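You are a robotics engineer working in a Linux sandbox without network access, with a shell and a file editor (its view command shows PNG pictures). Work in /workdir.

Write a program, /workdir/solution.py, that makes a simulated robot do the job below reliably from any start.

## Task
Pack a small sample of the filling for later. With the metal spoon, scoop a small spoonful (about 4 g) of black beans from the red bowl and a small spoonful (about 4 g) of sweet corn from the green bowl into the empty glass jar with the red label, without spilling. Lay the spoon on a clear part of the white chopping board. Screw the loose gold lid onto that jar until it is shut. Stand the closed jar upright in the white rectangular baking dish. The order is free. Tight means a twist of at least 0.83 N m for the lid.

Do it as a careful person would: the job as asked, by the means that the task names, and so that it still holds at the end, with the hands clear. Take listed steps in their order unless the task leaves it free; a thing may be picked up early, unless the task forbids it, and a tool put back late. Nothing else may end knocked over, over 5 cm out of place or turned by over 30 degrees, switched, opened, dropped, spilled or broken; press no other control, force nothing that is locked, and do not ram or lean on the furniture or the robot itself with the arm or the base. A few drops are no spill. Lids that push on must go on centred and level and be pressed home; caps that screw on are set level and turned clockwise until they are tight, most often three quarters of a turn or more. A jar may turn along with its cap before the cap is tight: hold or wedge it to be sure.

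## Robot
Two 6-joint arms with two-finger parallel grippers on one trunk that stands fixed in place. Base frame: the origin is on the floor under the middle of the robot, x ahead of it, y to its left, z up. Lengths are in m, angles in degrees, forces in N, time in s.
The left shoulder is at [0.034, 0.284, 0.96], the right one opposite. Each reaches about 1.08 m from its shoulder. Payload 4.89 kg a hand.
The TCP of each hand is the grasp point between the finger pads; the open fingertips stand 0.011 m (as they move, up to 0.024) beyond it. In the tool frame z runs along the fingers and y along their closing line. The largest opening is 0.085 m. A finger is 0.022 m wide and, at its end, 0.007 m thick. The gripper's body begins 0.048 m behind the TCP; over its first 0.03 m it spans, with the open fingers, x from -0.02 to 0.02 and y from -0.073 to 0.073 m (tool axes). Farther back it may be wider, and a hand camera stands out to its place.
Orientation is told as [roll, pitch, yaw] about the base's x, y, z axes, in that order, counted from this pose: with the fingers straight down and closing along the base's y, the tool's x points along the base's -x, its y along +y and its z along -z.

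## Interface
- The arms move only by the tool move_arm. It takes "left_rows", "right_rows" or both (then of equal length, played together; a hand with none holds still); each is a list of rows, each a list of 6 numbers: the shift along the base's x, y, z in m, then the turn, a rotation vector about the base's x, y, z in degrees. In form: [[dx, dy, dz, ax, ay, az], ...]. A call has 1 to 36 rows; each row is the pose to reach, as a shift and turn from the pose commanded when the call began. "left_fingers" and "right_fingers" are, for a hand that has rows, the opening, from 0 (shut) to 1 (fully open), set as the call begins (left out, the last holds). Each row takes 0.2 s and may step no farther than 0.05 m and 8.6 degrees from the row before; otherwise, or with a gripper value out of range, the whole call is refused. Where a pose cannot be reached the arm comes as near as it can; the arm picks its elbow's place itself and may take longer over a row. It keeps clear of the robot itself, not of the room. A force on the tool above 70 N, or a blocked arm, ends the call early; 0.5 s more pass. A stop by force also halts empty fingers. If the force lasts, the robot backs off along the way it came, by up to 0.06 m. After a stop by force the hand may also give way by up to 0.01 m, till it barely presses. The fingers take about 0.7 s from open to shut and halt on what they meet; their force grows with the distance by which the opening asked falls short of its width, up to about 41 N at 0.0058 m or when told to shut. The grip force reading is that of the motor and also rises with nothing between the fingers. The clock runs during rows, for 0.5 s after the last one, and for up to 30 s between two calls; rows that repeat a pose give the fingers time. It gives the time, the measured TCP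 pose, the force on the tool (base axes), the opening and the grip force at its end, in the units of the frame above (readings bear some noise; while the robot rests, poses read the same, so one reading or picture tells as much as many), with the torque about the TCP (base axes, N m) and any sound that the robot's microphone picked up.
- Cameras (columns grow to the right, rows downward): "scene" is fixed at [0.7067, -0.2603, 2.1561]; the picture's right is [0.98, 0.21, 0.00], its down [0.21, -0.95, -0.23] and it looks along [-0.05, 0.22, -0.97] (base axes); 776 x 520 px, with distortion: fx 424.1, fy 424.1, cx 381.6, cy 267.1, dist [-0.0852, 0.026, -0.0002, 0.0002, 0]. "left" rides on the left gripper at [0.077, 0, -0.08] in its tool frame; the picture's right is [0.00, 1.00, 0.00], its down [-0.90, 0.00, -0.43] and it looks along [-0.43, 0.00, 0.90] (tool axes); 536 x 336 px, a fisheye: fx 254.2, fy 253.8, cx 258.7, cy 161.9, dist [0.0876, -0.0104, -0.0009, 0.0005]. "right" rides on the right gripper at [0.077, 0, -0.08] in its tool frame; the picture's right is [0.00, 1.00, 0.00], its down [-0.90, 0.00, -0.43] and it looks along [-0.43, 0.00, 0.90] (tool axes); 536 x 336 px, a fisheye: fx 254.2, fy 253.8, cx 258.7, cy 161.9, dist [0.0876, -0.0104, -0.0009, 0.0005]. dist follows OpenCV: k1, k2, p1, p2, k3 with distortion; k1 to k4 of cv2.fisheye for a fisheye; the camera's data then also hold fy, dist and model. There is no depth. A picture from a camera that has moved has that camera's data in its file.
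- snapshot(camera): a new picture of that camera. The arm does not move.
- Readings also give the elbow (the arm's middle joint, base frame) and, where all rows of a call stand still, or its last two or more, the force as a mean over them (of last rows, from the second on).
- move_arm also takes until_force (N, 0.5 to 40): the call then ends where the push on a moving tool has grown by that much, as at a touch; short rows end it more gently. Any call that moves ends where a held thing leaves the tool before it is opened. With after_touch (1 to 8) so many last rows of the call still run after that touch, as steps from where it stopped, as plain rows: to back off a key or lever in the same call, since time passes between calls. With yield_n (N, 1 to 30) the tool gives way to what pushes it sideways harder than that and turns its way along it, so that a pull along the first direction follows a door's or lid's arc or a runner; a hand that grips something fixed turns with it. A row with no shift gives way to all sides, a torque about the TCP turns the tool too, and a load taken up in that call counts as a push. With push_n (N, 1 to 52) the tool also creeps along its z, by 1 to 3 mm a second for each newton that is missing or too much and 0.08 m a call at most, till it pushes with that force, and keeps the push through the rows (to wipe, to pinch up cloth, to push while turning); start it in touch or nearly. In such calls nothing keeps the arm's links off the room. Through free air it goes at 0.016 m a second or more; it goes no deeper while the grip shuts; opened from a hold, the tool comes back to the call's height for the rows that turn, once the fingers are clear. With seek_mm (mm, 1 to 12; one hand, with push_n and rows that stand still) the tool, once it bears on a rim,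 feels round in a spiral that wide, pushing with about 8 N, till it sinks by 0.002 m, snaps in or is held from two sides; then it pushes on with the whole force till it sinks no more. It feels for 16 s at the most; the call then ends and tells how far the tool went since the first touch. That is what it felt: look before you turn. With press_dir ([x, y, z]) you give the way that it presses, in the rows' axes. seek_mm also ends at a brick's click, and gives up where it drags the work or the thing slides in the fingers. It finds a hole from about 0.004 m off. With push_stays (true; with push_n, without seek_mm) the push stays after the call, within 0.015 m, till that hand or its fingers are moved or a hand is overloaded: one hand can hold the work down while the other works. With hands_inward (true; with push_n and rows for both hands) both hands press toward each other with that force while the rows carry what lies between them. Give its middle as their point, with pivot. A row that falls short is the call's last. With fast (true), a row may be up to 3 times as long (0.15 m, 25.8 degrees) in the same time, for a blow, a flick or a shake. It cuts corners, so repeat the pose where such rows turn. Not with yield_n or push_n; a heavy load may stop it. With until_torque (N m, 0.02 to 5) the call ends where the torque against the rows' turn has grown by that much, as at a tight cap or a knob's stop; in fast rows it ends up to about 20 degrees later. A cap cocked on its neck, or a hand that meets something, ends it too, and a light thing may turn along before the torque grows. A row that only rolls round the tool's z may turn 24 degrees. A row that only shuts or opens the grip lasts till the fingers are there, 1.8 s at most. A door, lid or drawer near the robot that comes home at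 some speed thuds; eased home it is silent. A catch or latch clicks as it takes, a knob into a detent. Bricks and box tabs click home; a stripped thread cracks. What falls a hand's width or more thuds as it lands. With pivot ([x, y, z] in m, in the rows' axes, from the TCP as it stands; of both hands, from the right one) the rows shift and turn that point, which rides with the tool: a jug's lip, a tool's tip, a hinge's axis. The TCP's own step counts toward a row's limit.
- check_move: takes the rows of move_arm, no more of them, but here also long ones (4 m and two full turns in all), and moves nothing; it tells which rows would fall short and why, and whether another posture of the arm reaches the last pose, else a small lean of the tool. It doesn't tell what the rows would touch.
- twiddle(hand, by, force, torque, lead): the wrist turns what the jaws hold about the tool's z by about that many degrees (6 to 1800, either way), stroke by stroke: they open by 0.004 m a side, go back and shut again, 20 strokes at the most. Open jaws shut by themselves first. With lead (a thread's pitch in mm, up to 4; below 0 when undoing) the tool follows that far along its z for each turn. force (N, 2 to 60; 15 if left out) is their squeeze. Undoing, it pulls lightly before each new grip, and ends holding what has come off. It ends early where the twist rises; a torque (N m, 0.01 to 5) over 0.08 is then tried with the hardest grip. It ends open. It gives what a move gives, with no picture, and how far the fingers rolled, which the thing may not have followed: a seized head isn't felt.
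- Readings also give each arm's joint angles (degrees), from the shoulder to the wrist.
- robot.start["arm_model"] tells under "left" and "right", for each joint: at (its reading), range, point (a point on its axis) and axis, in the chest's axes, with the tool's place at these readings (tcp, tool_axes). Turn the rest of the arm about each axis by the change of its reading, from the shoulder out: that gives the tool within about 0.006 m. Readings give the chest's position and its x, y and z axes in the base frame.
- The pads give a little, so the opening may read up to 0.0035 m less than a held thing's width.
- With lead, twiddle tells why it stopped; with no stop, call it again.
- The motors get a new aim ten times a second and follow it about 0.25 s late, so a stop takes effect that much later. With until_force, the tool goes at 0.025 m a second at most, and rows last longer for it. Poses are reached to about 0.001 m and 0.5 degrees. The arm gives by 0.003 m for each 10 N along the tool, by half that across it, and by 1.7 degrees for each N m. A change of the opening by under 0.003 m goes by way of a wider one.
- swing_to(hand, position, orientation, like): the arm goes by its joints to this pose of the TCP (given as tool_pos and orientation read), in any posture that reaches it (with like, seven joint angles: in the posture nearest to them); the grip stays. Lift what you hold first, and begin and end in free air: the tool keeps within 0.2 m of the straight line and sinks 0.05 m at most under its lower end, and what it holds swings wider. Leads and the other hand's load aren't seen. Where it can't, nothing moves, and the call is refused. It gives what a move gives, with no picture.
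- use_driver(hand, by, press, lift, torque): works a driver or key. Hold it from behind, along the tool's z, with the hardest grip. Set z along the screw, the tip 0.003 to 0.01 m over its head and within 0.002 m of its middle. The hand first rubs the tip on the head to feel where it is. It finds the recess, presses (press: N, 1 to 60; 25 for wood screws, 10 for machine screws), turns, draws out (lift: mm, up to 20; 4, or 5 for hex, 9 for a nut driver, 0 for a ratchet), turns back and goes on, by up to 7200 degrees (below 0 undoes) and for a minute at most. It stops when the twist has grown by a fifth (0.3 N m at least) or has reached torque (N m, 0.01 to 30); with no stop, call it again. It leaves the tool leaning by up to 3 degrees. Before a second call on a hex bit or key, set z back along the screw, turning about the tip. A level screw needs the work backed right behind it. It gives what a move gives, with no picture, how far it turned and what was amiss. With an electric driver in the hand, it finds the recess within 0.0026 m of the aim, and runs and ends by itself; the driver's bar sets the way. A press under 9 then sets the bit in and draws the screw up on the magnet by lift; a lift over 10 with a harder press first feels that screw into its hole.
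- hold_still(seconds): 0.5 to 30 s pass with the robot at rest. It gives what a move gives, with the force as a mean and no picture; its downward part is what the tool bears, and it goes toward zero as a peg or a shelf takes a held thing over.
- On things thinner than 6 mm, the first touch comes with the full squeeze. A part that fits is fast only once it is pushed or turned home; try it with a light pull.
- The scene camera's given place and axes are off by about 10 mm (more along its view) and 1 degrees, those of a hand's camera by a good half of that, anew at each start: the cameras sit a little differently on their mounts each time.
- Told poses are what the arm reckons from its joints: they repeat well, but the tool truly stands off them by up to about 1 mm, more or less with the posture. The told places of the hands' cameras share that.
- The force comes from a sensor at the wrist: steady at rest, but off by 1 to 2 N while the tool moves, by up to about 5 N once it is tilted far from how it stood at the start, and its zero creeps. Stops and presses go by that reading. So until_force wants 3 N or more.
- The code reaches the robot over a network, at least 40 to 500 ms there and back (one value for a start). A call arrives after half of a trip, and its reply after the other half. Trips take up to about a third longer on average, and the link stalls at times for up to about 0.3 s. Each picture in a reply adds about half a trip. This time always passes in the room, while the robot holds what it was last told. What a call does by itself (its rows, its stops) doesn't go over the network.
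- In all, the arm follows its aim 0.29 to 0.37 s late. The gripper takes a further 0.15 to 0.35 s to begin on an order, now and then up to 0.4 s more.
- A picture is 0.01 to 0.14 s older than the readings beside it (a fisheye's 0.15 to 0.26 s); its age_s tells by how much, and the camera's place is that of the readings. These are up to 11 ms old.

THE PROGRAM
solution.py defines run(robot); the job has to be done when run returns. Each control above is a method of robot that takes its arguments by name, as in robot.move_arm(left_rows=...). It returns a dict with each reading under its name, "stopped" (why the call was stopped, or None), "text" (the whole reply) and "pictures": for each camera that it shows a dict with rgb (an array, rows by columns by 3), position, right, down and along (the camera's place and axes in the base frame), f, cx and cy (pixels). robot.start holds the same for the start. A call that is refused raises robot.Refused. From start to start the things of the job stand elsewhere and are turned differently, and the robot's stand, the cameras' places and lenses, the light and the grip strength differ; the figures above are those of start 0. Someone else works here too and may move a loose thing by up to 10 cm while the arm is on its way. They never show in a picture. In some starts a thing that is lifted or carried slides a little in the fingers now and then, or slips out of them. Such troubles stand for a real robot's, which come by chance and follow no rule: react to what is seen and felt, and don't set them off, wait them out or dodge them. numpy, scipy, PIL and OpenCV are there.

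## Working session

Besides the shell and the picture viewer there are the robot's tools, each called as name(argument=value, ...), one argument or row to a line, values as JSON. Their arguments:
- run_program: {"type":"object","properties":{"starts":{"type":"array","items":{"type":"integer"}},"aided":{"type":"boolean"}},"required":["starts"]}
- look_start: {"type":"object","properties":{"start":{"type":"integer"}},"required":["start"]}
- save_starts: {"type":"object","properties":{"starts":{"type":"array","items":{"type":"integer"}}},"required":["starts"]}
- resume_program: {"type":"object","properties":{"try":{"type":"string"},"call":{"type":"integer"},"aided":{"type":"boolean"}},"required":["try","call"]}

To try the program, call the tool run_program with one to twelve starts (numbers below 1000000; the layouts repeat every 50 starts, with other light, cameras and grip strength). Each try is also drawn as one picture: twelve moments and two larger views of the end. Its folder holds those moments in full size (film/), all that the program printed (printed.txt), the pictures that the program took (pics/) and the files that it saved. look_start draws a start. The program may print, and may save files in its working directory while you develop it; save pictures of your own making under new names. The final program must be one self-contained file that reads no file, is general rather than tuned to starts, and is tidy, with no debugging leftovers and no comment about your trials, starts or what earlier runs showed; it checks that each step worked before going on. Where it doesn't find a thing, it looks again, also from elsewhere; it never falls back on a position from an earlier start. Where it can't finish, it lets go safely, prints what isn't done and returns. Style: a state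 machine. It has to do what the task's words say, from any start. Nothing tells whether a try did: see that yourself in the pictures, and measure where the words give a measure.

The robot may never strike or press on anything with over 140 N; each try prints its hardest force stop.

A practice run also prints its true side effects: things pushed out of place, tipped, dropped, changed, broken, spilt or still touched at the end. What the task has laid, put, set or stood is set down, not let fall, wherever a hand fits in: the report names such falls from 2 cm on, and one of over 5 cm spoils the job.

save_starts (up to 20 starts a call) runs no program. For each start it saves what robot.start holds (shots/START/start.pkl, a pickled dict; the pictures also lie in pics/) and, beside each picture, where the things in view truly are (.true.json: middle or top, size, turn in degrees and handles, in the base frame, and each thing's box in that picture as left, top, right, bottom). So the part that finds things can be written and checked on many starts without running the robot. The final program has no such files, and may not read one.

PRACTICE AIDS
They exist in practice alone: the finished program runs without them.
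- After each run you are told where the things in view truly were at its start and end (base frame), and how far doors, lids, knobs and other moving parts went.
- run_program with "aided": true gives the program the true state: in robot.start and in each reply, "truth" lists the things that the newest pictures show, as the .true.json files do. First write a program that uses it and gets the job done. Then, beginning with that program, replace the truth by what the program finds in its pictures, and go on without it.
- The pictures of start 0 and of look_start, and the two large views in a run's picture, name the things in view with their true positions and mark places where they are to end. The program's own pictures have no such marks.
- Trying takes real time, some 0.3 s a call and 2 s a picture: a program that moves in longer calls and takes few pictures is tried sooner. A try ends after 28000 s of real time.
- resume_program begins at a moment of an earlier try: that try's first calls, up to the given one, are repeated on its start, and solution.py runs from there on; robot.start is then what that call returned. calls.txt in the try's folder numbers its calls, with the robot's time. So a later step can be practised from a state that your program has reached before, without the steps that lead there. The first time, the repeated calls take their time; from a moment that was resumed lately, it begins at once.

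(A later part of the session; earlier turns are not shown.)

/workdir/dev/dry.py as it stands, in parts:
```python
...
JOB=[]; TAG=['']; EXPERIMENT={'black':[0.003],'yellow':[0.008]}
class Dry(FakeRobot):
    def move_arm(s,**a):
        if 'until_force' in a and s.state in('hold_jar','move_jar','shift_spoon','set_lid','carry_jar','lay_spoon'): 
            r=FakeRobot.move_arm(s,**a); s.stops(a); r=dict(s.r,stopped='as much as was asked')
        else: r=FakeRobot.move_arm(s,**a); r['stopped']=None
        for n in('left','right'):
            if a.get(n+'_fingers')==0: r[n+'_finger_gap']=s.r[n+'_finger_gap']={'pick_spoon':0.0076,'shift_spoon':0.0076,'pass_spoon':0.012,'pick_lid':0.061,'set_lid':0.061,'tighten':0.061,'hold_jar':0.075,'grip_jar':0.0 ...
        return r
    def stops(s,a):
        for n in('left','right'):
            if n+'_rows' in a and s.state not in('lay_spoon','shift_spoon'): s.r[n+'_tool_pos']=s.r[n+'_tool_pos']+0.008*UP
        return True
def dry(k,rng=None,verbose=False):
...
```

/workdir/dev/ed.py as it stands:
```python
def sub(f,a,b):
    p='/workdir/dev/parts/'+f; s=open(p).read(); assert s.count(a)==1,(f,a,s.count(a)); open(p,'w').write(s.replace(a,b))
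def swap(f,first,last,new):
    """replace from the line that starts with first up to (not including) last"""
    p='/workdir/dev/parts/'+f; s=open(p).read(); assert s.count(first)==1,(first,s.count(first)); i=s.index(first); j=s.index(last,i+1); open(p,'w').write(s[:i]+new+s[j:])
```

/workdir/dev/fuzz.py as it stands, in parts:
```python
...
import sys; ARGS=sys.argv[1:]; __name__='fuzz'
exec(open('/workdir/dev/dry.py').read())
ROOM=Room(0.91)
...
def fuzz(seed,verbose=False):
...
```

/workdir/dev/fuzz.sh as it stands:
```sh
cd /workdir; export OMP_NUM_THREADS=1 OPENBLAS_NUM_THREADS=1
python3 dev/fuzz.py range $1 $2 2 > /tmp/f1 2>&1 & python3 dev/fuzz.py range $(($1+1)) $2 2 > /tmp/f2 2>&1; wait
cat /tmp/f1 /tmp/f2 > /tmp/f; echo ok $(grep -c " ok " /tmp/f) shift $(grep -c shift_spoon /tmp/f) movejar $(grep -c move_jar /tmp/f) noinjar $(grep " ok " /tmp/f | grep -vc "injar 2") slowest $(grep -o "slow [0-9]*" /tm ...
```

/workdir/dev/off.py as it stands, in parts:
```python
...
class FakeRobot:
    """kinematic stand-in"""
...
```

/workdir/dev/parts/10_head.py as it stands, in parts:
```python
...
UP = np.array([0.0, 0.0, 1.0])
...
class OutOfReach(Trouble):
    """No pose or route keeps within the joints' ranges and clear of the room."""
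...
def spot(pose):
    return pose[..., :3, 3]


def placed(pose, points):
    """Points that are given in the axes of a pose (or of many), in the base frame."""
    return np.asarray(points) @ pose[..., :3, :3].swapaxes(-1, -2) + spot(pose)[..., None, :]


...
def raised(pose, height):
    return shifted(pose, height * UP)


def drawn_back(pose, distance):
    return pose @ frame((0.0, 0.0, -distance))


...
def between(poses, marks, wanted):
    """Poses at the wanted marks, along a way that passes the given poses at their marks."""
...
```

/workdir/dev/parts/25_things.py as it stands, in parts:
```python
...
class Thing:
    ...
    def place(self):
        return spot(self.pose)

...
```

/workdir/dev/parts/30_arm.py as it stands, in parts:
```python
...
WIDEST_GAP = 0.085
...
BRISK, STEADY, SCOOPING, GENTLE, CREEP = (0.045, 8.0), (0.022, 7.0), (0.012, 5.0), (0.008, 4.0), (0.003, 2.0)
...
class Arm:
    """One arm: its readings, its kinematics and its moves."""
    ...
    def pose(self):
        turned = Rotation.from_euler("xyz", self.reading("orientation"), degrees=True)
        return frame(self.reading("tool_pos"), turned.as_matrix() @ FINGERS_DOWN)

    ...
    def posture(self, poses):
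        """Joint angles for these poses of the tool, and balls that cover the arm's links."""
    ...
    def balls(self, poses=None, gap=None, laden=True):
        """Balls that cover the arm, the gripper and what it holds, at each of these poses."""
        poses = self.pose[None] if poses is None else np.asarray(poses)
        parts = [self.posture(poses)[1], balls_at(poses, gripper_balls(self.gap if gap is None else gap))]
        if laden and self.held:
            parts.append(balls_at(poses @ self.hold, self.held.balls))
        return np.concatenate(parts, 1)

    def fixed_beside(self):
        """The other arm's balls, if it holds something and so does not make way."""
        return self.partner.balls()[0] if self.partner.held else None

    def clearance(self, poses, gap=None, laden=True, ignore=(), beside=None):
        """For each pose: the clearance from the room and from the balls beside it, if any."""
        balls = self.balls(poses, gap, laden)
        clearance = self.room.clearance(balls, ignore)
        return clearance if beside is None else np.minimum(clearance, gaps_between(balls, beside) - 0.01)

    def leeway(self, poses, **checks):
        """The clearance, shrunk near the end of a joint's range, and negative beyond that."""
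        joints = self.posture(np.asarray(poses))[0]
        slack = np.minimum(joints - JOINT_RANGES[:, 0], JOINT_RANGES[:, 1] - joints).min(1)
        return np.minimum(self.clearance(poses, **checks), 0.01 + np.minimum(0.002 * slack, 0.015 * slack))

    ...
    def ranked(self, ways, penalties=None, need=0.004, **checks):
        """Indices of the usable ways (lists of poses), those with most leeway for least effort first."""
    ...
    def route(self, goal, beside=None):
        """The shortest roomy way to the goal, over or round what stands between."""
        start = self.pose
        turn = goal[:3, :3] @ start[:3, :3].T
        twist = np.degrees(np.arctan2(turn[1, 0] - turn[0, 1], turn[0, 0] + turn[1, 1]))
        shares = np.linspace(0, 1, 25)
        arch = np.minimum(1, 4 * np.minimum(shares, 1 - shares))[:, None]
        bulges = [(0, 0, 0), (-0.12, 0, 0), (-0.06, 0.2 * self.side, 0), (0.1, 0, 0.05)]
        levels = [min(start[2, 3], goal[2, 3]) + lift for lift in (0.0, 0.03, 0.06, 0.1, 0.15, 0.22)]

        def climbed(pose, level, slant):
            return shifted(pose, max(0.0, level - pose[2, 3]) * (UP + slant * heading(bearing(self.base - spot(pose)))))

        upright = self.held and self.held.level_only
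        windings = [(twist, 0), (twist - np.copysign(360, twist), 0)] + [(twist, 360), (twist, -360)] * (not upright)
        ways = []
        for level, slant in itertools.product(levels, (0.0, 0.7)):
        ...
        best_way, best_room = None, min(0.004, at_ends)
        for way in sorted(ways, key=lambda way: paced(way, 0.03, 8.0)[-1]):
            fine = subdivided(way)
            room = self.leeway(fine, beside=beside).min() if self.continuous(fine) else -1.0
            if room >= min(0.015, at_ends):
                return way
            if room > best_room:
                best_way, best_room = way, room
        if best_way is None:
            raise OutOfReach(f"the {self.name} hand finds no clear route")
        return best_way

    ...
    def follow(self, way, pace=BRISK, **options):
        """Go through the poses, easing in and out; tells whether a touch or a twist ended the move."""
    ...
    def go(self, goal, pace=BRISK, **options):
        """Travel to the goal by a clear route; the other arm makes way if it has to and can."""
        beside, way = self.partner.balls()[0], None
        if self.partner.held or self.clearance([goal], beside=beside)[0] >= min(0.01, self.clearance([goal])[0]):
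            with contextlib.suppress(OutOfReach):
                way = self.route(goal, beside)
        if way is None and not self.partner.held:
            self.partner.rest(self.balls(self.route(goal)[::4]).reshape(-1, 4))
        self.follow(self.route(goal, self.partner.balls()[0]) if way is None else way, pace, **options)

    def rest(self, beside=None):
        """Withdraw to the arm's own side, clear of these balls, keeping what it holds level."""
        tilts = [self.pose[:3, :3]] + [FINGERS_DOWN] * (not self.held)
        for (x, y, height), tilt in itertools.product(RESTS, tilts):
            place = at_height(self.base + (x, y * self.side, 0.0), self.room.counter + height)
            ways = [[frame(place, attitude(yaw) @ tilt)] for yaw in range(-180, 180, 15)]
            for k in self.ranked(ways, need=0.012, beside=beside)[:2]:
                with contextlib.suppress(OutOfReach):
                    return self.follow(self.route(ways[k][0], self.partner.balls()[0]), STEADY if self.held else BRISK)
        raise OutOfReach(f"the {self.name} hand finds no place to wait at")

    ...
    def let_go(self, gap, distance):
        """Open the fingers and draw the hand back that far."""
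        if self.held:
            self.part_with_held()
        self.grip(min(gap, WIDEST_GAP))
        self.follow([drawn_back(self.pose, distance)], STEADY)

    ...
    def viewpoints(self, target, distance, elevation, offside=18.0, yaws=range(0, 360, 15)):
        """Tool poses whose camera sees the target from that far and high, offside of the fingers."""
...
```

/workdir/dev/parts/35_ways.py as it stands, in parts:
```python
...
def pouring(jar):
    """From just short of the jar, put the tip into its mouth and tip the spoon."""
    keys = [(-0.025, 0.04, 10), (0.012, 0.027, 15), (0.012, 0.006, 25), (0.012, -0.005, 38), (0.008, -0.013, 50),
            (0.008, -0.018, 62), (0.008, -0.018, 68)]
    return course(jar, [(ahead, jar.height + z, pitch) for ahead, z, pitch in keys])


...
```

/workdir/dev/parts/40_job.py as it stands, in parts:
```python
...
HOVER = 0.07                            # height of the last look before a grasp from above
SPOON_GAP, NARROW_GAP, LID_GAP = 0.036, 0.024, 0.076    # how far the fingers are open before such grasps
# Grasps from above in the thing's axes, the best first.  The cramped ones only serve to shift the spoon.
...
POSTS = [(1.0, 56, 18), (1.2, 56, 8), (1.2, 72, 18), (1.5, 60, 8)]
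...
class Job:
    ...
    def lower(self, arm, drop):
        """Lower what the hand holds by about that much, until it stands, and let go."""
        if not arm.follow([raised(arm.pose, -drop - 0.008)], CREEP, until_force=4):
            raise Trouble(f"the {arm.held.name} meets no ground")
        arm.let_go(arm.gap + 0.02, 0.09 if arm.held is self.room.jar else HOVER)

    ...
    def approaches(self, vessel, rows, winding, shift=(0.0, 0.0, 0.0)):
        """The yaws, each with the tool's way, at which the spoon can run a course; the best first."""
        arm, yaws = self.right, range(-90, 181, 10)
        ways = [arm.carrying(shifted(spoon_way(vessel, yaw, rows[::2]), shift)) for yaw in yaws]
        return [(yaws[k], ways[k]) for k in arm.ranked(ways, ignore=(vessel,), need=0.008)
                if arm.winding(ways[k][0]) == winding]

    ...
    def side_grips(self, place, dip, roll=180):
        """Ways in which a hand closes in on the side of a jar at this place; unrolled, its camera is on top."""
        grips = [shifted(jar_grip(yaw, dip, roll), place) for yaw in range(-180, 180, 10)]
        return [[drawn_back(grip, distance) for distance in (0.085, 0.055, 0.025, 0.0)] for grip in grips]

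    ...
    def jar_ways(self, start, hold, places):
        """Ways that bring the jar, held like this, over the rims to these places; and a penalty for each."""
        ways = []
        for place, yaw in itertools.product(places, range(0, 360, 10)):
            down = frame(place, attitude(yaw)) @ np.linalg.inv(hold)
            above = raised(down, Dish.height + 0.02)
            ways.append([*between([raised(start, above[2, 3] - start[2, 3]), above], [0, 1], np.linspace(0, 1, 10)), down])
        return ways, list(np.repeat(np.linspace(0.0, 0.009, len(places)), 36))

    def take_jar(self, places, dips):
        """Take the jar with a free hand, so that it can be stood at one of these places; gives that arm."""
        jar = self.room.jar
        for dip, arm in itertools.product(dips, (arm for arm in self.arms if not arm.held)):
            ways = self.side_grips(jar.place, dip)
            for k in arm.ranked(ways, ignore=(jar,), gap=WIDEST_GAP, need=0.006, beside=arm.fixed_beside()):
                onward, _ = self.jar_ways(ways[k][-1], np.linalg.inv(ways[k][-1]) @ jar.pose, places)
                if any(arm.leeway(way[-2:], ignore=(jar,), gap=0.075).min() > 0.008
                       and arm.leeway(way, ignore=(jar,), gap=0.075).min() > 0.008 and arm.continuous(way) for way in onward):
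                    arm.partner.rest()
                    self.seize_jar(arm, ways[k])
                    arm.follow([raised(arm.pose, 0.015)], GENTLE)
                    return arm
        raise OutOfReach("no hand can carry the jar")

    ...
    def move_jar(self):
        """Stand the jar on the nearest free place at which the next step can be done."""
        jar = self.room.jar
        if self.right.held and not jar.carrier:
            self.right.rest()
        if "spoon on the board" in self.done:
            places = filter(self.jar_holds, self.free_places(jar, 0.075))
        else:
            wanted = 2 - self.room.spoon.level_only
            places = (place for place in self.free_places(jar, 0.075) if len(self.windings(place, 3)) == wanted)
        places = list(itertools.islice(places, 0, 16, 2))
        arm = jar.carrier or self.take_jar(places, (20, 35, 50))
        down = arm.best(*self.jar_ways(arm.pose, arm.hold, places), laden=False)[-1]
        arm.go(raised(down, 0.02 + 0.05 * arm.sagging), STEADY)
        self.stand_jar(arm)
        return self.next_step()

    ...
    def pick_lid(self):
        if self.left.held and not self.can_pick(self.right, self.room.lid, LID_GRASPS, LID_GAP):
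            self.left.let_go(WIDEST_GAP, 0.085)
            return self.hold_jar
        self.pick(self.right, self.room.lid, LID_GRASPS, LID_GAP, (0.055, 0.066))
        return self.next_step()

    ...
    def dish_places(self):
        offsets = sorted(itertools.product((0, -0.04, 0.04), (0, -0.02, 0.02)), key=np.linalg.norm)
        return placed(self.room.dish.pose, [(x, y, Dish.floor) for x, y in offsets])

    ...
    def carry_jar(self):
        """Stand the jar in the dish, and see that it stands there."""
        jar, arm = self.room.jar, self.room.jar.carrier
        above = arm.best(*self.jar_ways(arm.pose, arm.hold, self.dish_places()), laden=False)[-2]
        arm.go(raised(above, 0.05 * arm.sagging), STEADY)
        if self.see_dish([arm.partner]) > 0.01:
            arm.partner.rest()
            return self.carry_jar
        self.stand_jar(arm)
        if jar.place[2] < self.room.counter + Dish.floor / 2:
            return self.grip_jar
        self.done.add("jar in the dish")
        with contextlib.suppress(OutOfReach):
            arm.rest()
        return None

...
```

```bash
cd /workdir; export OMP_NUM_THREADS=1 OPENBLAS_NUM_THREADS=1; cat > /tmp/t57.py <<'E'
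import sys; A=sys.argv[1:]; sys.argv=sys.argv[:1]
exec(open('/workdir/dev/fuzz.py').read())
job=fuzz(11); L,R=job.arms; room=job.room
_print('L',spot(L.pose),L.posture(L.pose[None])[0].round(),L.leeway([L.pose],beside=R.balls()[0]),L.clearance([L.pose]),'R',spot(R.pose),R.posture(R.pose[None])[0].round())
poses=L.viewpoints(room.jar.place+0.1*UP,0.3,50,15); lw=L.leeway(poses); _print((lw*1000).round())
for k in L.ranked([[p] for p in poses],need=0.012):
    for b in (R.balls()[0],None):
        try: L.route(poses[k],b); _print('    ok',k,b is None)
        except OutOfReach: _print('    no route',k,b is None,L.posture(poses[k][None])[0].round())
try: R.rest(); _print('rest ok')
except Trouble as e: _print(e)
E
python3 /tmp/t57.py
```

```text
11 FAIL carry_jar: the left hand finds no place to look from | moved None | injar 2 slow 1 | spoon 0.45 0.59 beans 0.51 0.28 corn 0.48 -0.10 jar 0.58 0.01 lid 0.50 -0.25 dish 0.84 0.27
L [0.8502 0.3707 1.1085] [[ -19.   65.    0.   30.   44. -134.]] [-0.245] [0.049] R [0.7866 0.0733 1.1383] [[ 15.  38.  57. 124.  51. 130.]]
[ -88.   28.   38.   15.  -18. -245. -245. -245. -245. -245. -245. -245. -245. -245. -245. -245. -245. -245. -245.   57.   52.   58.   73.   31.]
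    no route 2 False [[  20.   12.   96.  151.  129. -145.]]
    no route 2 True [[  20.   12.   96.  151.  129. -145.]]
    no route 1 False [[  12.    4.  107.  163.  112. -164.]]
    no route 1 True [[  12.    4.  107.  163.  112. -164.]]
    no route 19 False [[-29.  31.  54.  66.  37.  66.]]
    no route 19 True [[-29.  31.  54.  66.  37.  66.]]
    no route 20 False [[-30.  16.  81.  96.  35.  89.]]
    no route 20 True [[-30.  16.  81.  96.  35.  89.]]
    no route 21 False [[-29.   6.  99. 126.  38. 116.]]
    no route 21 True [[-29.   6.  99. 126.  38. 116.]]
    no route 22 False [[-24.  -1. 110. 149.  48. 142.]]
    no route 22 True [[-24.  -1. 110. 149.  48. 142.]]
    no route 23 False [[-14.  -4. 115. 163.  66. 162.]]
    no route 23 True [[-14.  -4. 115. 163.  66. 162.]]
    no route 3 False [[  25.   22.   80.  127.  140. -122.]]
    no route 3 True [[  25.   22.   80.  127.  140. -122.]]
rest ok
```

```bash
cd /workdir; export OMP_NUM_THREADS=1 OPENBLAS_NUM_THREADS=1; cat > /tmp/t57.py <<'E'
import sys; A=sys.argv[1:]; sys.argv=sys.argv[:1]
exec(open('/workdir/dev/fuzz.py').read())
job=fuzz(86); L,R=job.arms; room=job.room; jar=room.jar
_print('L',spot(L.pose),L.posture(L.pose[None])[0].round(),L.leeway([L.pose],beside=R.balls()[0]),L.clearance([L.pose]),'R',spot(R.pose),R.posture(R.pose[None])[0].round())
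for yaw,way in job.approaches(jar,pouring(jar),1):
    _print(yaw,R.posture(way)[0][[0,-1]].round(), R.leeway(way).round(3))
    for b in (L.balls()[0],None):
        try: R.route(way[0],b); _print('    ok',b is None)
        except OutOfReach: _print('    no route',b is None)
    for st,*an in POSTS:
        posts=L.viewpoints(placed(way[0]@R.hold,[(0.085,0,0)])[0],st*0.165,*an,[yaw+180+o for o in range(-100,101,20)])
        _print('   ',(L.leeway(posts,beside=R.balls(way[::2]).reshape(-1,4))*1000).round())
E
python3 /tmp/t57.py
```

```text
86 FAIL pour: the spoon finds no way in | moved None | injar 1 slow 0 | spoon 0.59 0.51 beans 0.56 0.20 corn 0.62 -0.10 jar 0.67 0.11 lid 0.60 -0.30 dish 0.89 0.22
L [ 0.652  -0.0762  1.0504] [[18. 54. 29. 48. 48. 44.]] [0.0199] [0.0562] R [ 0.5359 -0.0522  1.1335] [[ 12.  -3. 123. 170.  59. 157.]]
40 [[ 22.  -3. 124. 176.  75. 170.]
 [ 31.  43.  18.  60.  90. 170.]] [ 0.017  0.017  0.017  0.015  0.012  0.005 -0.003 -0.009 -0.014 -0.018 -0.021 -0.023 -0.023]
    ok False
    ok True
    [-245. -245. -245. -245. -245.  -97.   25.   24.   29.   31.   18.]
    [-245. -245. -245. -245. -245. -245.   26.   39.   54.   36.   21.]
    [-245. -245. -245. -245. -245.  -86.  -26.   -9.    8.   -5.  -22.]
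    [-245. -245. -245. -245. -245. -245.   29.   42.   60.   53.   40.]
50 [[ 12.  -3. 123. 170.  59. 157.]
 [ 30.  43.  18.  60.  91. 159.]] [ 0.025  0.021  0.018  0.015  0.012  0.005 -0.003 -0.009 -0.014 -0.018 -0.021 -0.023 -0.023]
    ok False
    ok True
    [-245. -245. -245. -245. -245.   30.   25.   24.   29.   31.   18.]
    [-245. -245. -245. -245. -245.   22.   26.   39.   54.   36.   21.]
    [-245. -245. -245. -245. -245.  -35.  -26.   -9.    8.   -5.  -22.]
    [-245. -245. -245. -245. -245. -245.   29.   42.   60.   53.   27.]
```

```bash
cd /workdir; export OMP_NUM_THREADS=1 OPENBLAS_NUM_THREADS=1; cat > /tmp/e.py <<'E'
exec(open('/workdir/dev/ed.py').read())
A='30_arm.py'; J='40_job.py'
sub(A,'''        """The shortest roomy way to the goal, over or round what stands between."""''','''        """The shortest roomy way to the goal, over or round what stands between; None if there is none."""''')
sub(A,'''        if best_way is None:
            raise OutOfReach(f"the {self.name} hand finds no clear route")
        return best_way''','''        return best_way''')
swap(A,'''        beside, way = self.partner.balls()[0], None''','''    def rest(''','''        beside, way = self.partner.balls()[0], None
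        if self.partner.held or self.clearance([goal], beside=beside)[0] >= min(0.01, self.clearance([goal])[0]):
            way = self.route(goal, beside)
        if way is None and not self.partner.held and (wanted := self.route(goal)) is not None:
            self.partner.rest(self.balls(wanted[::4]).reshape(-1, 4))
            way = self.route(goal, self.partner.balls()[0])
        if way is None:
            raise OutOfReach(f"the {self.name} hand finds no clear route")
        self.follow(way, pace, **options)

''')
sub(A,'''                with contextlib.suppress(OutOfReach):
                    return self.follow(self.route(ways[k][0], self.partner.balls()[0]), STEADY if self.held else BRISK)
''','''                if (way := self.route(ways[k][0], self.partner.balls()[0])) is not None:
                    return self.follow(way, STEADY if self.held else BRISK)
''')
sub(J,'''                with contextlib.suppress(OutOfReach):
                    self.right.go(way[0], STEADY''','''                with contextlib.suppress(OutOfReach):
                    if self.left.route(posts[k], self.right.balls(way[:1])[0]) is None:
                        self.left.rest()
                    self.right.go(way[0], STEADY''')
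sub(J,'''        """Ways that bring the jar, held like this, over the rims to these places; and a penalty for each."""''','''        """Ways for the jar, held like this, to these places, each ending: over it, down, back; and their penalties."""''')
sub(J,'''            ways.append([*between([raised(start, above[2, 3] - start[2, 3]), above], [0, 1], np.linspace(0, 1, 10)), down])''','''            across = between([raised(start, above[2, 3] - start[2, 3]), above], [0, 1], np.linspace(0, 1, 10))
            ways.append([*across, down, drawn_back(down, JAR_BACK)])''')
sub(J,'''if any(arm.leeway(way[-2:], ignore''','''if any(arm.leeway(way[-3:], ignore''')
sub(J,'''places), laden=False)[-1]''','''places), laden=False)[-2]''')
sub(J,'''self.dish_places()), laden=False)[-2]''','''self.dish_places()), laden=False)[-3]''')
sub(J,'''0.09 if arm.held is self.room.jar else HOVER''','''JAR_BACK if arm.held is self.room.jar else HOVER''')
sub(J,'''(0.085, 0.055, 0.025, 0.0)''','''(JAR_BACK, 0.055, 0.025, 0.0)''')
sub(J,'''SPOON_GAP, NARROW_GAP''','''JAR_BACK = 0.085                        # how far back from its grip a hand is clear of the jar
SPOON_GAP, NARROW_GAP''')
p='/workdir/dev/parts/'+J; s=open(p).read(); s=s.replace('let_go(WIDEST_GAP, 0.085)','let_go(WIDEST_GAP, JAR_BACK)'); open(p,'w').write(s)
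E
python3 /tmp/e.py; python3 --version; sh dev/fuzz.sh 0 100
```

```text
Python 3.13.15
ok 94 shift 0 movejar 9 noinjar 0 slowest slow 14
69 FAIL carry_jar: the left hand finds no clear route | moved None | injar 2 slow 1 | spoon 0.52 0.51 beans 0.52 0.06 corn 0.58 -0.15 jar 0.46 -0.06 lid 0.50 -0.30 dish 0.84 0.27
14 FAIL carry_jar: the left hand finds no place to look from | moved None | injar 2 slow 1 | spoon 0.55 0.46 beans 0.57 0.22 corn 0.56 -0.16 jar 0.44 0.02 lid 0.50 -0.30 dish 0.82 0.24
42 FAIL carry_jar: the left hand finds no place to look from | moved beans | injar 2 slow 1 | spoon 0.44 0.54 beans 0.67 0.09 corn 0.63 -0.18 jar 0.47 -0.02 lid 0.50 -0.30 dish 0.83 0.27
30 FAIL carry_jar: the left hand finds no place to look from | moved jar | injar 2 slow 1 | spoon 0.58 0.57 beans 0.46 0.25 corn 0.57 -0.07 jar 0.43 0.11 lid 0.50 -0.25 dish 0.83 0.19
29 FAIL scoop: the spoon finds no way in | moved None | injar 0 slow 0 | spoon 0.60 0.39 beans 0.72 0.40 corn 0.71 -0.19 jar 0.53 0.19 lid 0.60 -0.25 dish 0.94 0.26
75 FAIL scoop: the spoon finds no way in | moved None | injar 0 slow 0 | spoon 0.71 0.55 beans 0.71 0.40 corn 0.58 -0.04 jar 0.72 -0.03 lid 0.60 -0.25 dish 0.89 0.28
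```

```bash
cd /workdir; export OMP_NUM_THREADS=1 OPENBLAS_NUM_THREADS=1; cat > /tmp/t57.py <<'E'
import sys; A=sys.argv[1:]; sys.argv=sys.argv[:1]
exec(open('/workdir/dev/fuzz.py').read())
for s in map(int,A):
  job=fuzz(s,True); L,R=job.arms; room=job.room
  _print('L',spot(L.pose),L.posture(L.pose[None])[0].round(),L.leeway([L.pose],beside=R.balls()[0]),L.clearance([L.pose]),L.held,'R',spot(R.pose),R.posture(R.pose[None])[0].round(),R.held)
  if L.held: continue
  poses=L.viewpoints(room.dish.place,0.4,58,15); lw=L.leeway(poses,beside=L.fixed_beside()); _print((lw*1000).round())
  for k in L.ranked([[p] for p in poses],need=0.012,beside=L.fixed_beside()):
    _print('   ',k,[L.route(poses[k],b) is not None for b in (R.balls()[0],None)],L.posture(poses[k][None])[0].round())
E
python3 /tmp/t57.py 69 14 & python3 /tmp/t57.py 42 30 > /tmp/o2 2>&1; wait; cat /tmp/o2
```

```text
69 FAIL carry_jar: the left hand finds no clear route | moved None | injar 2 slow 1 | spoon 0.52 0.51 beans 0.52 0.06 corn 0.58 -0.15 jar 0.46 -0.06 lid 0.50 -0.30 dish 0.84 0.27
L [ 0.4576 -0.0689  1.0219] [[ 54.  40.  59.  61. 133. 139.]] [0.015] [0.015] <fuzz.Jar object at 0x7fa490805780> R [ 0.3902 -0.4799  1.24  ] [[-34. -22.  93.  71.  90.  86.]] None
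14 FAIL carry_jar: the left hand finds no place to look from | moved None | injar 2 slow 1 | spoon 0.55 0.46 beans 0.57 0.22 corn 0.56 -0.16 jar 0.44 0.02 lid 0.50 -0.30 dish 0.82 0.24
L [0.795  0.1943 1.1057] [[ 21.  66.   0.  39. 140. 124.]] [-0.245] [0.0447] None R [ 0.8205 -0.0095  1.0905] [[  5.  43.  57. 109.  31. 100.]] None
[ -24.   46.   40.   26.   22. -245. -245. -245. -245. -245. -245. -245. -245. -245. -245. -245. -245. -245.   41.   71.   68.   74.   74.   28.]
    18 [False, False] [[-25.  45.  32.  53.  48.  56.]]
    19 [False, False] [[-27.  26.  67.  80.  44.  72.]]
    20 [False, False] [[-28.  12.  89. 103.  43.  93.]]
    21 [False, False] [[-26.   1. 106. 126.  46. 117.]]
    22 [False, False] [[-20.  -6. 116. 145.  56. 141.]]
    23 [False, False] [[ -8.  -8. 120. 157.  74. 164.]]
    2 [False, False] [[  27.   13.   95.  138.  128. -133.]]
    1 [False, False] [[  19.    3.  109.  154.  114. -155.]]
    3 [False, False] [[  31.   24.   77.  115.  135. -110.]]
    4 [False, False] [[ 32.  38.  50.  86. 137. -87.]]
Traceback (most recent call last):
  File "<string>", line 47, in fuzz
  File "/workdir/dev/parts/40_job.py", line 595, in carry_jar
    self.stand_jar(arm)
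    ~~~~~~~~~~~~~~^^^^^
  File "/workdir/dev/parts/40_job.py", line 452, in stand_jar
    self.sight(jar, [self.view_from(arm, jar.place + 0.1 * UP, 0.3, 50)])
                     ~~~~~~~~~~~~~~^^^^^^^^^^^^^^^^^^^^^^^^^^^^^^^^^^^^
  File "/workdir/dev/parts/40_job.py", line 89, in view_from
    raise OutOfReach(f"the {arm.name} hand finds no place to look from")
fuzz.OutOfReach: the left hand finds no place to look from
42 FAIL carry_jar: the left hand finds no place to look from | moved beans | injar 2 slow 1 | spoon 0.44 0.54 beans 0.67 0.09 corn 0.63 -0.18 jar 0.47 -0.02 lid 0.50 -0.30 dish 0.83 0.27
Traceback (most recent call last):
  File "<string>", line 47, in fuzz
  File "/workdir/dev/parts/40_job.py", line 595, in carry_jar
    self.stand_jar(arm)
    ~~~~~~~~~~~~~~^^^^^
  File "/workdir/dev/parts/40_job.py", line 452, in stand_jar
    self.sight(jar, [self.view_from(arm, jar.place + 0.1 * UP, 0.3, 50)])
                     ~~~~~~~~~~~~~~^^^^^^^^^^^^^^^^^^^^^^^^^^^^^^^^^^^^
  File "/workdir/dev/parts/40_job.py", line 89, in view_from
    raise OutOfReach(f"the {arm.name} hand finds no place to look from")
fuzz.OutOfReach: the left hand finds no place to look from
L [0.8255 0.2344 1.1057] [[ 18.  67.   0.  43. 141. 119.]] [-0.245] [0.0447] None R [0.8314 0.017  1.0905] [[  7.  46.  52. 110.  32. 103.]] None
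[ -65.   40.   43.   27.   22. -245. -245. -245. -245. -245. -245. -245. -245. -245. -245. -245. -245. -245.   20.   71.   68.   73.   79.   34.]
    19 [False, False] [[-29.  29.  62.  76.  45.  70.]]
    20 [False, False] [[-30.  14.  86. 100.  43.  90.]]
    21 [False, False] [[-28.   3. 103. 124.  46. 114.]]
    22 [False, False] [[-23.  -4. 114. 143.  55. 138.]]
    23 [False, False] [[-12.  -7. 119. 156.  71. 161.]]
    2 [False, False] [[  24.   12.   97.  141.  126. -137.]]
    1 [False, False] [[  16.    3.  110.  155.  112. -158.]]
    3 [False, False] [[  29.   23.   79.  118.  135. -113.]]
    18 [False, False] [[-26.  51.  22.  47.  49.  54.]]
    4 [False, False] [[ 30.  36.  53.  90. 137. -90.]]
30 FAIL carry_jar: the left hand finds no place to look from | moved jar | injar 2 slow 1 | spoon 0.58 0.57 beans 0.46 0.25 corn 0.57 -0.07 jar 0.43 0.11 lid 0.50 -0.25 dish 0.83 0.19
L [0.7725 0.1056 1.1057] [[ 28.  61.  11.  48. 141. 119.]] [-0.0866] [0.0447] None R [ 0.8301 -0.0633  1.0905] [[  1.  42.  57. 101.  31.  92.]] None
[  15.   55.   36.   24.   22. -245. -245. -245. -245. -245. -245. -245. -245. -245. -245. -245. -245. -245.   47.   69.   69.   79.   59.   16.]
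    18 [False, False] [[-21.  44.  36.  59.  47.  61.]]
    21 [False, False] [[-20.   3. 106. 133.  49. 125.]]
    19 [False, False] [[-23.  25.  69.  86.  44.  79.]]
    20 [False, False] [[-23.  12.  90. 110.  43. 101.]]
    22 [False, False] [[-12.  -3. 115. 150.  61. 148.]]
    2 [False, False] [[  32.   18.   88.  133.  130. -129.]]
    1 [False, False] [[  25.    8.  103.  150.  118. -150.]]
    3 [False, False] [[  34.   30.   67.  108.  136. -105.]]
    4 [False, False] [[ 35.  47.  33.  75. 137. -83.]]
    23 [False, False] [[  0.  -4. 117. 159.  79. 170.]]
    0 [False, False] [[  14.    0.  113.  159.  100. -170.]]Traceback (most recent call last):
  File "<string>", line 47, in fuzz
  File "/workdir/dev/parts/40_job.py", line 591, in carry_jar
    arm.go(raised(above, 0.05 * arm.sagging), STEADY)
    ~~~~~~^^^^^^^^^^^^^^^^^^^^^^^^^^^^^^^^^^^^^^^^^^^
  File "/workdir/dev/parts/30_arm.py", line 301, in go
    raise OutOfReach(f"the {self.name} hand finds no clear route")
fuzz.OutOfReach: the left hand finds no clear route
Traceback (most recent call last):
  File "<string>", line 47, in fuzz
  File "/workdir/dev/parts/40_job.py", line 595, in carry_jar
    self.stand_jar(arm)
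    ~~~~~~~~~~~~~~^^^^^
  File "/workdir/dev/parts/40_job.py", line 452, in stand_jar
    self.sight(jar, [self.view_from(arm, jar.place + 0.1 * UP, 0.3, 50)])
                     ~~~~~~~~~~~~~~^^^^^^^^^^^^^^^^^^^^^^^^^^^^^^^^^^^^
  File "/workdir/dev/parts/40_job.py", line 89, in view_from
    raise OutOfReach(f"the {arm.name} hand finds no place to look from")
fuzz.OutOfReach: the left hand finds no place to look from
```

```bash
cd /workdir; export OMP_NUM_THREADS=1 OPENBLAS_NUM_THREADS=1; cat > /tmp/e.py <<'E'
exec(open('/workdir/dev/ed.py').read())
A='30_arm.py'; J='40_job.py'
sub(A,'''        levels = [min(start[2, 3], goal[2, 3]) + lift for lift in (0.0, 0.03, 0.06, 0.1, 0.15, 0.22)]''','''        low, high = sorted((start[2, 3], goal[2, 3]))
        levels = [high, *(low + lift for lift in (0.0, 0.03, 0.06, 0.1, 0.15, 0.22))]''')
s=open('/workdir/dev/dry.py').read()
s=s.replace("r=FakeRobot.move_arm(s,**a); s.stops(a); r=dict(s.r,stopped='as much as was asked')","""r=FakeRobot.move_arm(s,**a); J=JOB[0]; J.link.readings={**J.link.readings,**s.r}; jar=J.room.jar
            if s.state in('carry_jar','move_jar') and jar.place[2]>0.915: r=dict(s.r,stopped=None)
            else: s.stops(a); r=dict(s.r,stopped='as much as was asked')""")
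open('/workdir/dev/dry.py','w').write(s)
E
python3 /tmp/e.py; python3 dev/fuzz.py 69 14 & python3 dev/fuzz.py 42 30 11; wait; sh dev/fuzz.sh 100 240
```

```text
42 ok | moved beans | injar 2 slow 1 
69 FAIL carry_jar: the left hand finds no clear route | moved None | injar 2 slow 1 | spoon 0.52 0.51 beans 0.52 0.06 corn 0.58 -0.15 jar 0.46 -0.06 lid 0.50 -0.30 dish 0.84 0.27
30 ok | moved jar | injar 2 slow 1 
11 ok | moved None | injar 2 slow 1 
14 FAIL carry_jar: the left hand finds no place to look from | moved None | injar 2 slow 1 | spoon 0.55 0.46 beans 0.57 0.22 corn 0.56 -0.16 jar 0.44 0.02 lid 0.50 -0.30 dish 0.82 0.24
Still running in the background as job /tmp/bash_jobs.1000/6bdb7612976a (pid 7714).Traceback (most recent call last):
  File "/workdir/dev/fuzz.py", line 47, in fuzz
    try: state=state()
               ~~~~~^^
  File "/workdir/dev/parts/40_job.py", line 591, in carry_jar
    arm.go(raised(above, 0.05 * arm.sagging), STEADY)
    ~~~~~~^^^^^^^^^^^^^^^^^^^^^^^^^^^^^^^^^^^^^^^^^^^
  File "/workdir/dev/parts/30_arm.py", line 302, in go
    raise OutOfReach(f"the {self.name} hand finds no clear route")
fuzz.OutOfReach: the left hand finds no clear route
Traceback (most recent call last):
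  File "/workdir/dev/fuzz.py", line 47, in fuzz
    try: state=state()
               ~~~~~^^
  File "/workdir/dev/parts/40_job.py", line 595, in carry_jar
    self.stand_jar(arm)
    ~~~~~~~~~~~~~~^^^^^
  File "/workdir/dev/parts/40_job.py", line 452, in stand_jar
    self.sight(jar, [self.view_from(arm, jar.place + 0.1 * UP, 0.3, 50)])
                     ~~~~~~~~~~~~~~^^^^^^^^^^^^^^^^^^^^^^^^^^^^^^^^^^^^
  File "/workdir/dev/parts/40_job.py", line 89, in view_from
    raise OutOfReach(f"the {arm.name} hand finds no place to look from")
fuzz.OutOfReach: the left hand finds no place to look from
```

```bash
cd /workdir; wc -l /tmp/f1 /tmp/f2; ps aux | grep fuzz | head; tail -n2 /tmp/f1 /tmp/f2; grep -hv " ok " /tmp/f1 /tmp/f2 | cut -c1-220
```

```text
  70 /tmp/f1
  49 /tmp/f2
 119 total
agent     7720  0.0  0.1   5260  4200 ?        S    20:34   0:00 sh dev/fuzz.sh 100 240
agent     7937  0.0  0.0   4320  2664 ?        S    20:45   0:00 grep fuzz
==> /tmp/f1 <==
236 ok | moved None | injar 2 slow 1 
238 ok | moved None move_jar | injar 2 slow 5 

==> /tmp/f2 <==
195 ok | moved None | injar 2 slow 2 
197 ok | moved spoon | injar 2 slow 1 
100 FAIL shift_spoon: the right hand finds no pose with room enough | moved spoon shift_spoon | injar 0 slow 0 | spoon 0.61 0.42 beans 0.57 0.34 corn 0.66 -0.24 jar 0.65 0.11 lid 0.60 -0.35 dish 0.95 0.12
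112 FAIL pour: the spoon finds no way in | moved spoon | injar 0 slow 1 | spoon 0.48 0.58 beans 0.49 0.22 corn 0.61 -0.05 jar 0.43 0.00 lid 0.50 -0.25 dish 0.89 0.31
146 FAIL shift_spoon: the right hand finds no pose with room enough | moved spoon shift_spoon | injar 0 slow 0 | spoon 0.77 0.33 beans 0.67 0.09 corn 0.56 -0.11 jar 0.71 -0.06 lid 0.60 -0.30 dish 0.92 0.19
153 FAIL pour: the spoon finds no way in | moved spoon | injar 0 slow 1 | spoon 0.65 0.41 beans 0.72 0.09 corn 0.57 -0.18 jar 0.74 -0.20 lid 0.60 -0.35 dish 0.92 0.23
191 FAIL scoop: the spoon finds no way in | moved spoon | injar 1 slow 1 | spoon 0.62 0.27 beans 0.49 0.05 corn 0.63 -0.39 jar 0.46 -0.24 lid 0.50 -0.35 dish 0.85 0.19
```

```bash
cd /workdir; pkill -f fuzz.py; export OMP_NUM_THREADS=1 OPENBLAS_NUM_THREADS=1; cat > /tmp/t58.py <<'E'
import sys,faulthandler; A=sys.argv[1:]; sys.argv=sys.argv[:1]
exec(compile(open('/workdir/dev/fuzz.py').read(),'fuzz.py','exec'))
faulthandler.dump_traceback_later(40,exit=True)
fuzz(int(A[0]),True)
E
python3 /tmp/t58.py 199 2>&1 | head -30 & python3 /tmp/t56.py 112 153 191; wait
```

```text
Timeout (0:00:40)!
Thread 0x00007f7e3b4dc780 (most recent call first):
  File "/workdir/dev/parts/30_arm.py", line 37 in gaps_between
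  File "/workdir/dev/parts/30_arm.py", line 177 in clearance
  File "/workdir/dev/parts/30_arm.py", line 183 in leeway
  File "/workdir/dev/parts/30_arm.py", line 248 in route
  File "/workdir/dev/parts/30_arm.py", line 312 in rest
  File "/workdir/dev/parts/30_arm.py", line 299 in go
  File "/workdir/dev/parts/40_job.py", line 87 in view_from
  File "/workdir/dev/parts/40_job.py", line 396 in lay_spoon
  File "fuzz.py", line 47 in fuzz
  File "/tmp/t58.py", line 4 in <module>
112 FAIL pour: the spoon finds no way in | moved spoon | injar 0 slow 1 | spoon 0.48 0.58 beans 0.49 0.22 corn 0.61 -0.05 jar 0.43 0.00 lid 0.50 -0.25 dish 0.89 0.31
   winding 1.0
    jar -60:-1 c105 j2:-3 | -50:-1 c136 j4:2 | -40:-1 c135 j4:-3 | -30:-1 c135 j4:-7 | 10:-1 c136 j4:-1 | 20:-1 c136 j4:14 | 30:-1 c136 j5:6 | 70:+1 c138 j1:5 | 80:+1 c138 j4:17 | 90:+1 c138 j4:20 | 100:+1 c139 j4:24 | 110:+1 c139 j4:27 | 120:+1 c139 j4:32 | 130:+1 c137 j4:36 | 140:+1 c132 j2:31 | 150:+1 c121 j2:6
    bean bowl 10:-1 c28 j4:1 | 20:-1 c21 j4:13 | 30:-1 c18 j5:11 | 40:-1 c16 j5:4 | 100:+1 c-5 j4:7 | 130:+1 c4 j4:17 | 140:+1 c28 j2:-6
153 FAIL pour: the spoon finds no way in | moved spoon | injar 0 slow 1 | spoon 0.65 0.41 beans 0.72 0.09 corn 0.57 -0.18 jar 0.74 -0.20 lid 0.60 -0.35 dish 0.92 0.23
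   winding 1.0
    jar -30:-1 c127 j4:-8 | -20:-1 c127 j4:3 | -10:-1 c127 j5:16 | 0:-1 c127 j5:6 | 10:-1 c127 j5:-5 | 20:+1 c97 j5:0 | 30:+1 c95 j5:13 | 40:+1 c98 j4:13 | 50:+1 c117 j4:8 | 60:+1 c118 j4:8 | 70:+1 c100 j4:12 | 80:+1 c90 j4:16 | 90:+1 c87 j4:22 | 100:+1 c90 j2:11
    bean bowl -10:-1 c8 j4:-3 | 0:-1 c1 j4:9 | 10:-1 c-1 j5:9 | 20:-1 c-3 j5:4 | 30:-1 c-3 j5:-3 | 40:+1 c-2 j5:-7 | 50:+1 c0 j5:-0 | 110:+1 c3 j4:11
191 FAIL scoop: the spoon finds no way in | moved spoon | injar 1 slow 1 | spoon 0.62 0.27 beans 0.49 0.05 corn 0.63 -0.39 jar 0.46 -0.24 lid 0.50 -0.35 dish 0.85 0.19
   winding 1.0
    jar -90:-1 c123 j4:14 | -80:-1 c126 j4:9 | -70:-1 c140 j4:4 | -60:-1 c140 j4:-1 | -50:-1 c140 j4:-5 | 0:-1 c126 j1:-2 | 60:+1 c97 j0:-2 | 70:+1 c77 j0:9 | 80:+1 c72 j0:18 | 90:+1 c70 j0:26 | 100:+1 c72 j0:33 | 110:+1 c77 j1:39 | 120:+1 c89 j1:42 | 130:+1 c110 j2:38 | 140:+1 c128 j2:24 | 150:+1 c119 j2:5
    corn bowl -90:-1 c26 j4:-7 | -10:+1 c7 j5:-7 | 0:+1 c10 j2:-7 | 20:+1 c26 j2:-3 | 30:+1 c-4 j4:4
```

```bash
cd /workdir; export OMP_NUM_THREADS=1 OPENBLAS_NUM_THREADS=1; cat > /tmp/t57.py <<'E'
import sys; A=sys.argv[1:]; sys.argv=sys.argv[:1]
exec(open('/workdir/dev/fuzz.py').read())
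_go=Arm.go
def go(s,goal,*a,**k):
    try: _go(s,goal,*a,**k); r='ok'
    except OutOfReach as e: r=str(e); raise
    finally:
        if s.link.robot.state in A[1:]: _print('  ',s.link.robot.state,s.name,spot(goal).round(2),s.posture(goal[None])[0].round(),r)
Arm.go=go
job=fuzz(int(A[0])); L,R=job.arms; room=job.room; jar=room.jar
_print('L',spot(L.pose),L.posture(L.pose[None])[0].round(),L.leeway([L.pose],beside=R.balls()[0]),L.clearance([L.pose]),'R',spot(R.pose),R.posture(R.pose[None])[0].round(),R.leeway([R.pose]))
E
python3 /tmp/t57.py 112 scoop pour | awk 'NR<12 || /^L/' ; python3 /tmp/t57.py 153 scoop pour | awk 'NR<12 || /^L/';  python3 /tmp/t57.py 69 carry_jar grip_jar; python3 /tmp/t57.py 14 carry_jar grip_jar | awk 'NR<12 || /^L/'
```

```text
   scoop right [0.63 0.1  1.07] [[18. 56. 25. 37. 41. 37.]] ok
   scoop left [0.46 0.24 1.05] [[-19. -29. 147. 152.  48. 135.]] ok
   pour right [ 0.59 -0.13  1.13] [[ 2. 38. 48. 28. 55. 28.]] the right hand finds no clear route
   pour right [ 0.56 -0.16  1.13] [[-3. 28. 65. 36. 50. 32.]] the right hand finds no clear route
   pour right [ 0.53 -0.18  1.13] [[-7. 18. 79. 44. 46. 36.]] the right hand finds no clear route
   pour right [ 0.5  -0.19  1.13] [[-12.   8.  92.  50.  42.  41.]] the right hand finds no clear route
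   pour right [ 0.47 -0.2   1.13] [[-17.  -3. 104.  56.  38.  47.]] the right hand finds no clear route
   pour right [ 0.43 -0.2   1.13] [[-21. -15. 115.  60.  34.  54.]] the right hand finds no clear route
   pour right [ 0.39 -0.2   1.13] [[-26. -28. 124.  63.  31.  62.]] the right hand finds no clear route
   pour right [ 0.61 -0.1   1.13] [[ 6. 52. 23. 15. 60. 25.]] the right hand finds no clear route
   pour right [ 0.36 -0.19  1.13] [[-30. -43. 132.  64.  28.  71.]] the right hand finds no clear route
L [0.4579 0.2409 1.0524] [[-19. -29. 147. 152.  48. 135.]] [0.0351] [0.0568] R [0.6283 0.099  1.0682] [[18. 64. 11. 25. 42. 41.]] [-0.081]
   scoop right [ 0.58 -0.03  1.07] [[ 18.  12. 123. 196.  71. 169.]] ok
   scoop left [0.73 0.13 1.05] [[-1. 42. 50. 60. 47. 46.]] ok
   pour right [ 0.56 -0.3   1.13] [[-25. -14. 140. 181.  39. 158.]] the right hand finds no clear route
   pour right [ 0.58 -0.33  1.13] [[-32. -11. 134. 160.  27. 137.]] the right hand finds no clear route
   pour right [ 0.67 -0.39  1.13] [[-33.  11.  94.  74.  26.  63.]] the right hand finds no clear route
   pour right [ 0.7  -0.4   1.13] [[-30.  23.  76.  56.  30.  49.]] the right hand finds no clear route
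   pour right [ 0.74 -0.4   1.13] [[-28.  35.  56.  41.  36.  40.]] the right hand finds no clear route
   pour right [ 0.77 -0.4   1.13] [[-25.  51.  28.  23.  41.  34.]] the right hand finds no clear route
   pour right [ 0.6  -0.35  1.13] [[-34.  -7. 124. 129.  22. 109.]] the right hand finds no clear route
   pour right [ 0.63 -0.37  1.13] [[-34.   1. 110.  98.  22.  82.]] the right hand finds no clear route
   pour right [ 0.56 -0.3   1.13] [[-25. -14. 140. 181.  39. 158.]] the right hand finds no clear route
L [0.7277 0.1279 1.0524] [[-1. 42. 50. 60. 47. 46.]] [0.0336] [0.0568] R [ 0.5764 -0.0278  1.0671] [[ 17.  16. 125. 207.  67. 177.]] [-0.053]
   grip_jar left [0.7  0.41 1.14] [[-28.   5. 101. 124.  46. 115.]] ok
   grip_jar left [ 0.43 -0.13  1.06] [[ 58.  50.  37.  45. 130. 144.]] ok
   carry_jar left [0.84 0.27 1.09] [[ -13.   52.   30.   53.   41. -126.]] the left hand finds no clear route
69 FAIL carry_jar: the left hand finds no clear route | moved None | injar 2 slow 1 | spoon 0.52 0.51 beans 0.52 0.06 corn 0.58 -0.15 jar 0.46 -0.06 lid 0.50 -0.30 dish 0.84 0.27
L [ 0.4576 -0.0689  1.0219] [[ 54.  40.  59.  61. 133. 139.]] [0.015] [0.015] R [ 0.3902 -0.4799  1.24  ] [[-34. -22.  93.  71.  90.  86.]] [0.061]
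   grip_jar left [0.67 0.39 1.14] [[-26.   1. 106. 126.  46. 117.]] ok
   grip_jar left [ 0.42 -0.06  1.06] [[ 54.  40.  53.  49. 126. 149.]] ok
   carry_jar left [0.8  0.26 1.09] [[ 16.  49.  36.  64. 142. 117.]] ok
   carry_jar right [ 0.82 -0.01  1.09] [[  5.  43.  57. 109.  31. 100.]] ok
   carry_jar left [0.8  0.44 1.14] [[-27.  42.  41.  50.  43.  49.]] the right hand finds no place to wait at
   carry_jar left [0.67 0.39 1.14] [[-29.   1. 110. 133.  38. 116.]] the right hand finds no place to wait at
   carry_jar left [0.75 0.44 1.14] [[-29.  24.  71.  76.  38.  66.]] the right hand finds no place to wait at
   carry_jar left [0.67 0.34 1.17] [[-17.  -2. 106. 136.  60. 142.]] the right hand finds no place to wait at
   carry_jar left [0.69 0.37 1.17] [[-22.   3.  97. 120.  51. 120.]] the right hand finds no place to wait at
   carry_jar left [0.8  0.41 1.17] [[-22.  38.  39.  58.  51.  61.]] the right hand finds no place to wait at
   carry_jar left [0.8  0.46 1.1 ] [[-30.  48.  39.  37.  37.  34.]] the right hand finds no place to wait at
L [0.795  0.1943 1.0617] [[ 21.  58.  22.  54. 140. 124.]] [-0.0292] [0.0447] R [ 0.8205 -0.0095  1.0905] [[  5.  43.  57. 109.  31. 100.]] [0.0448]
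```

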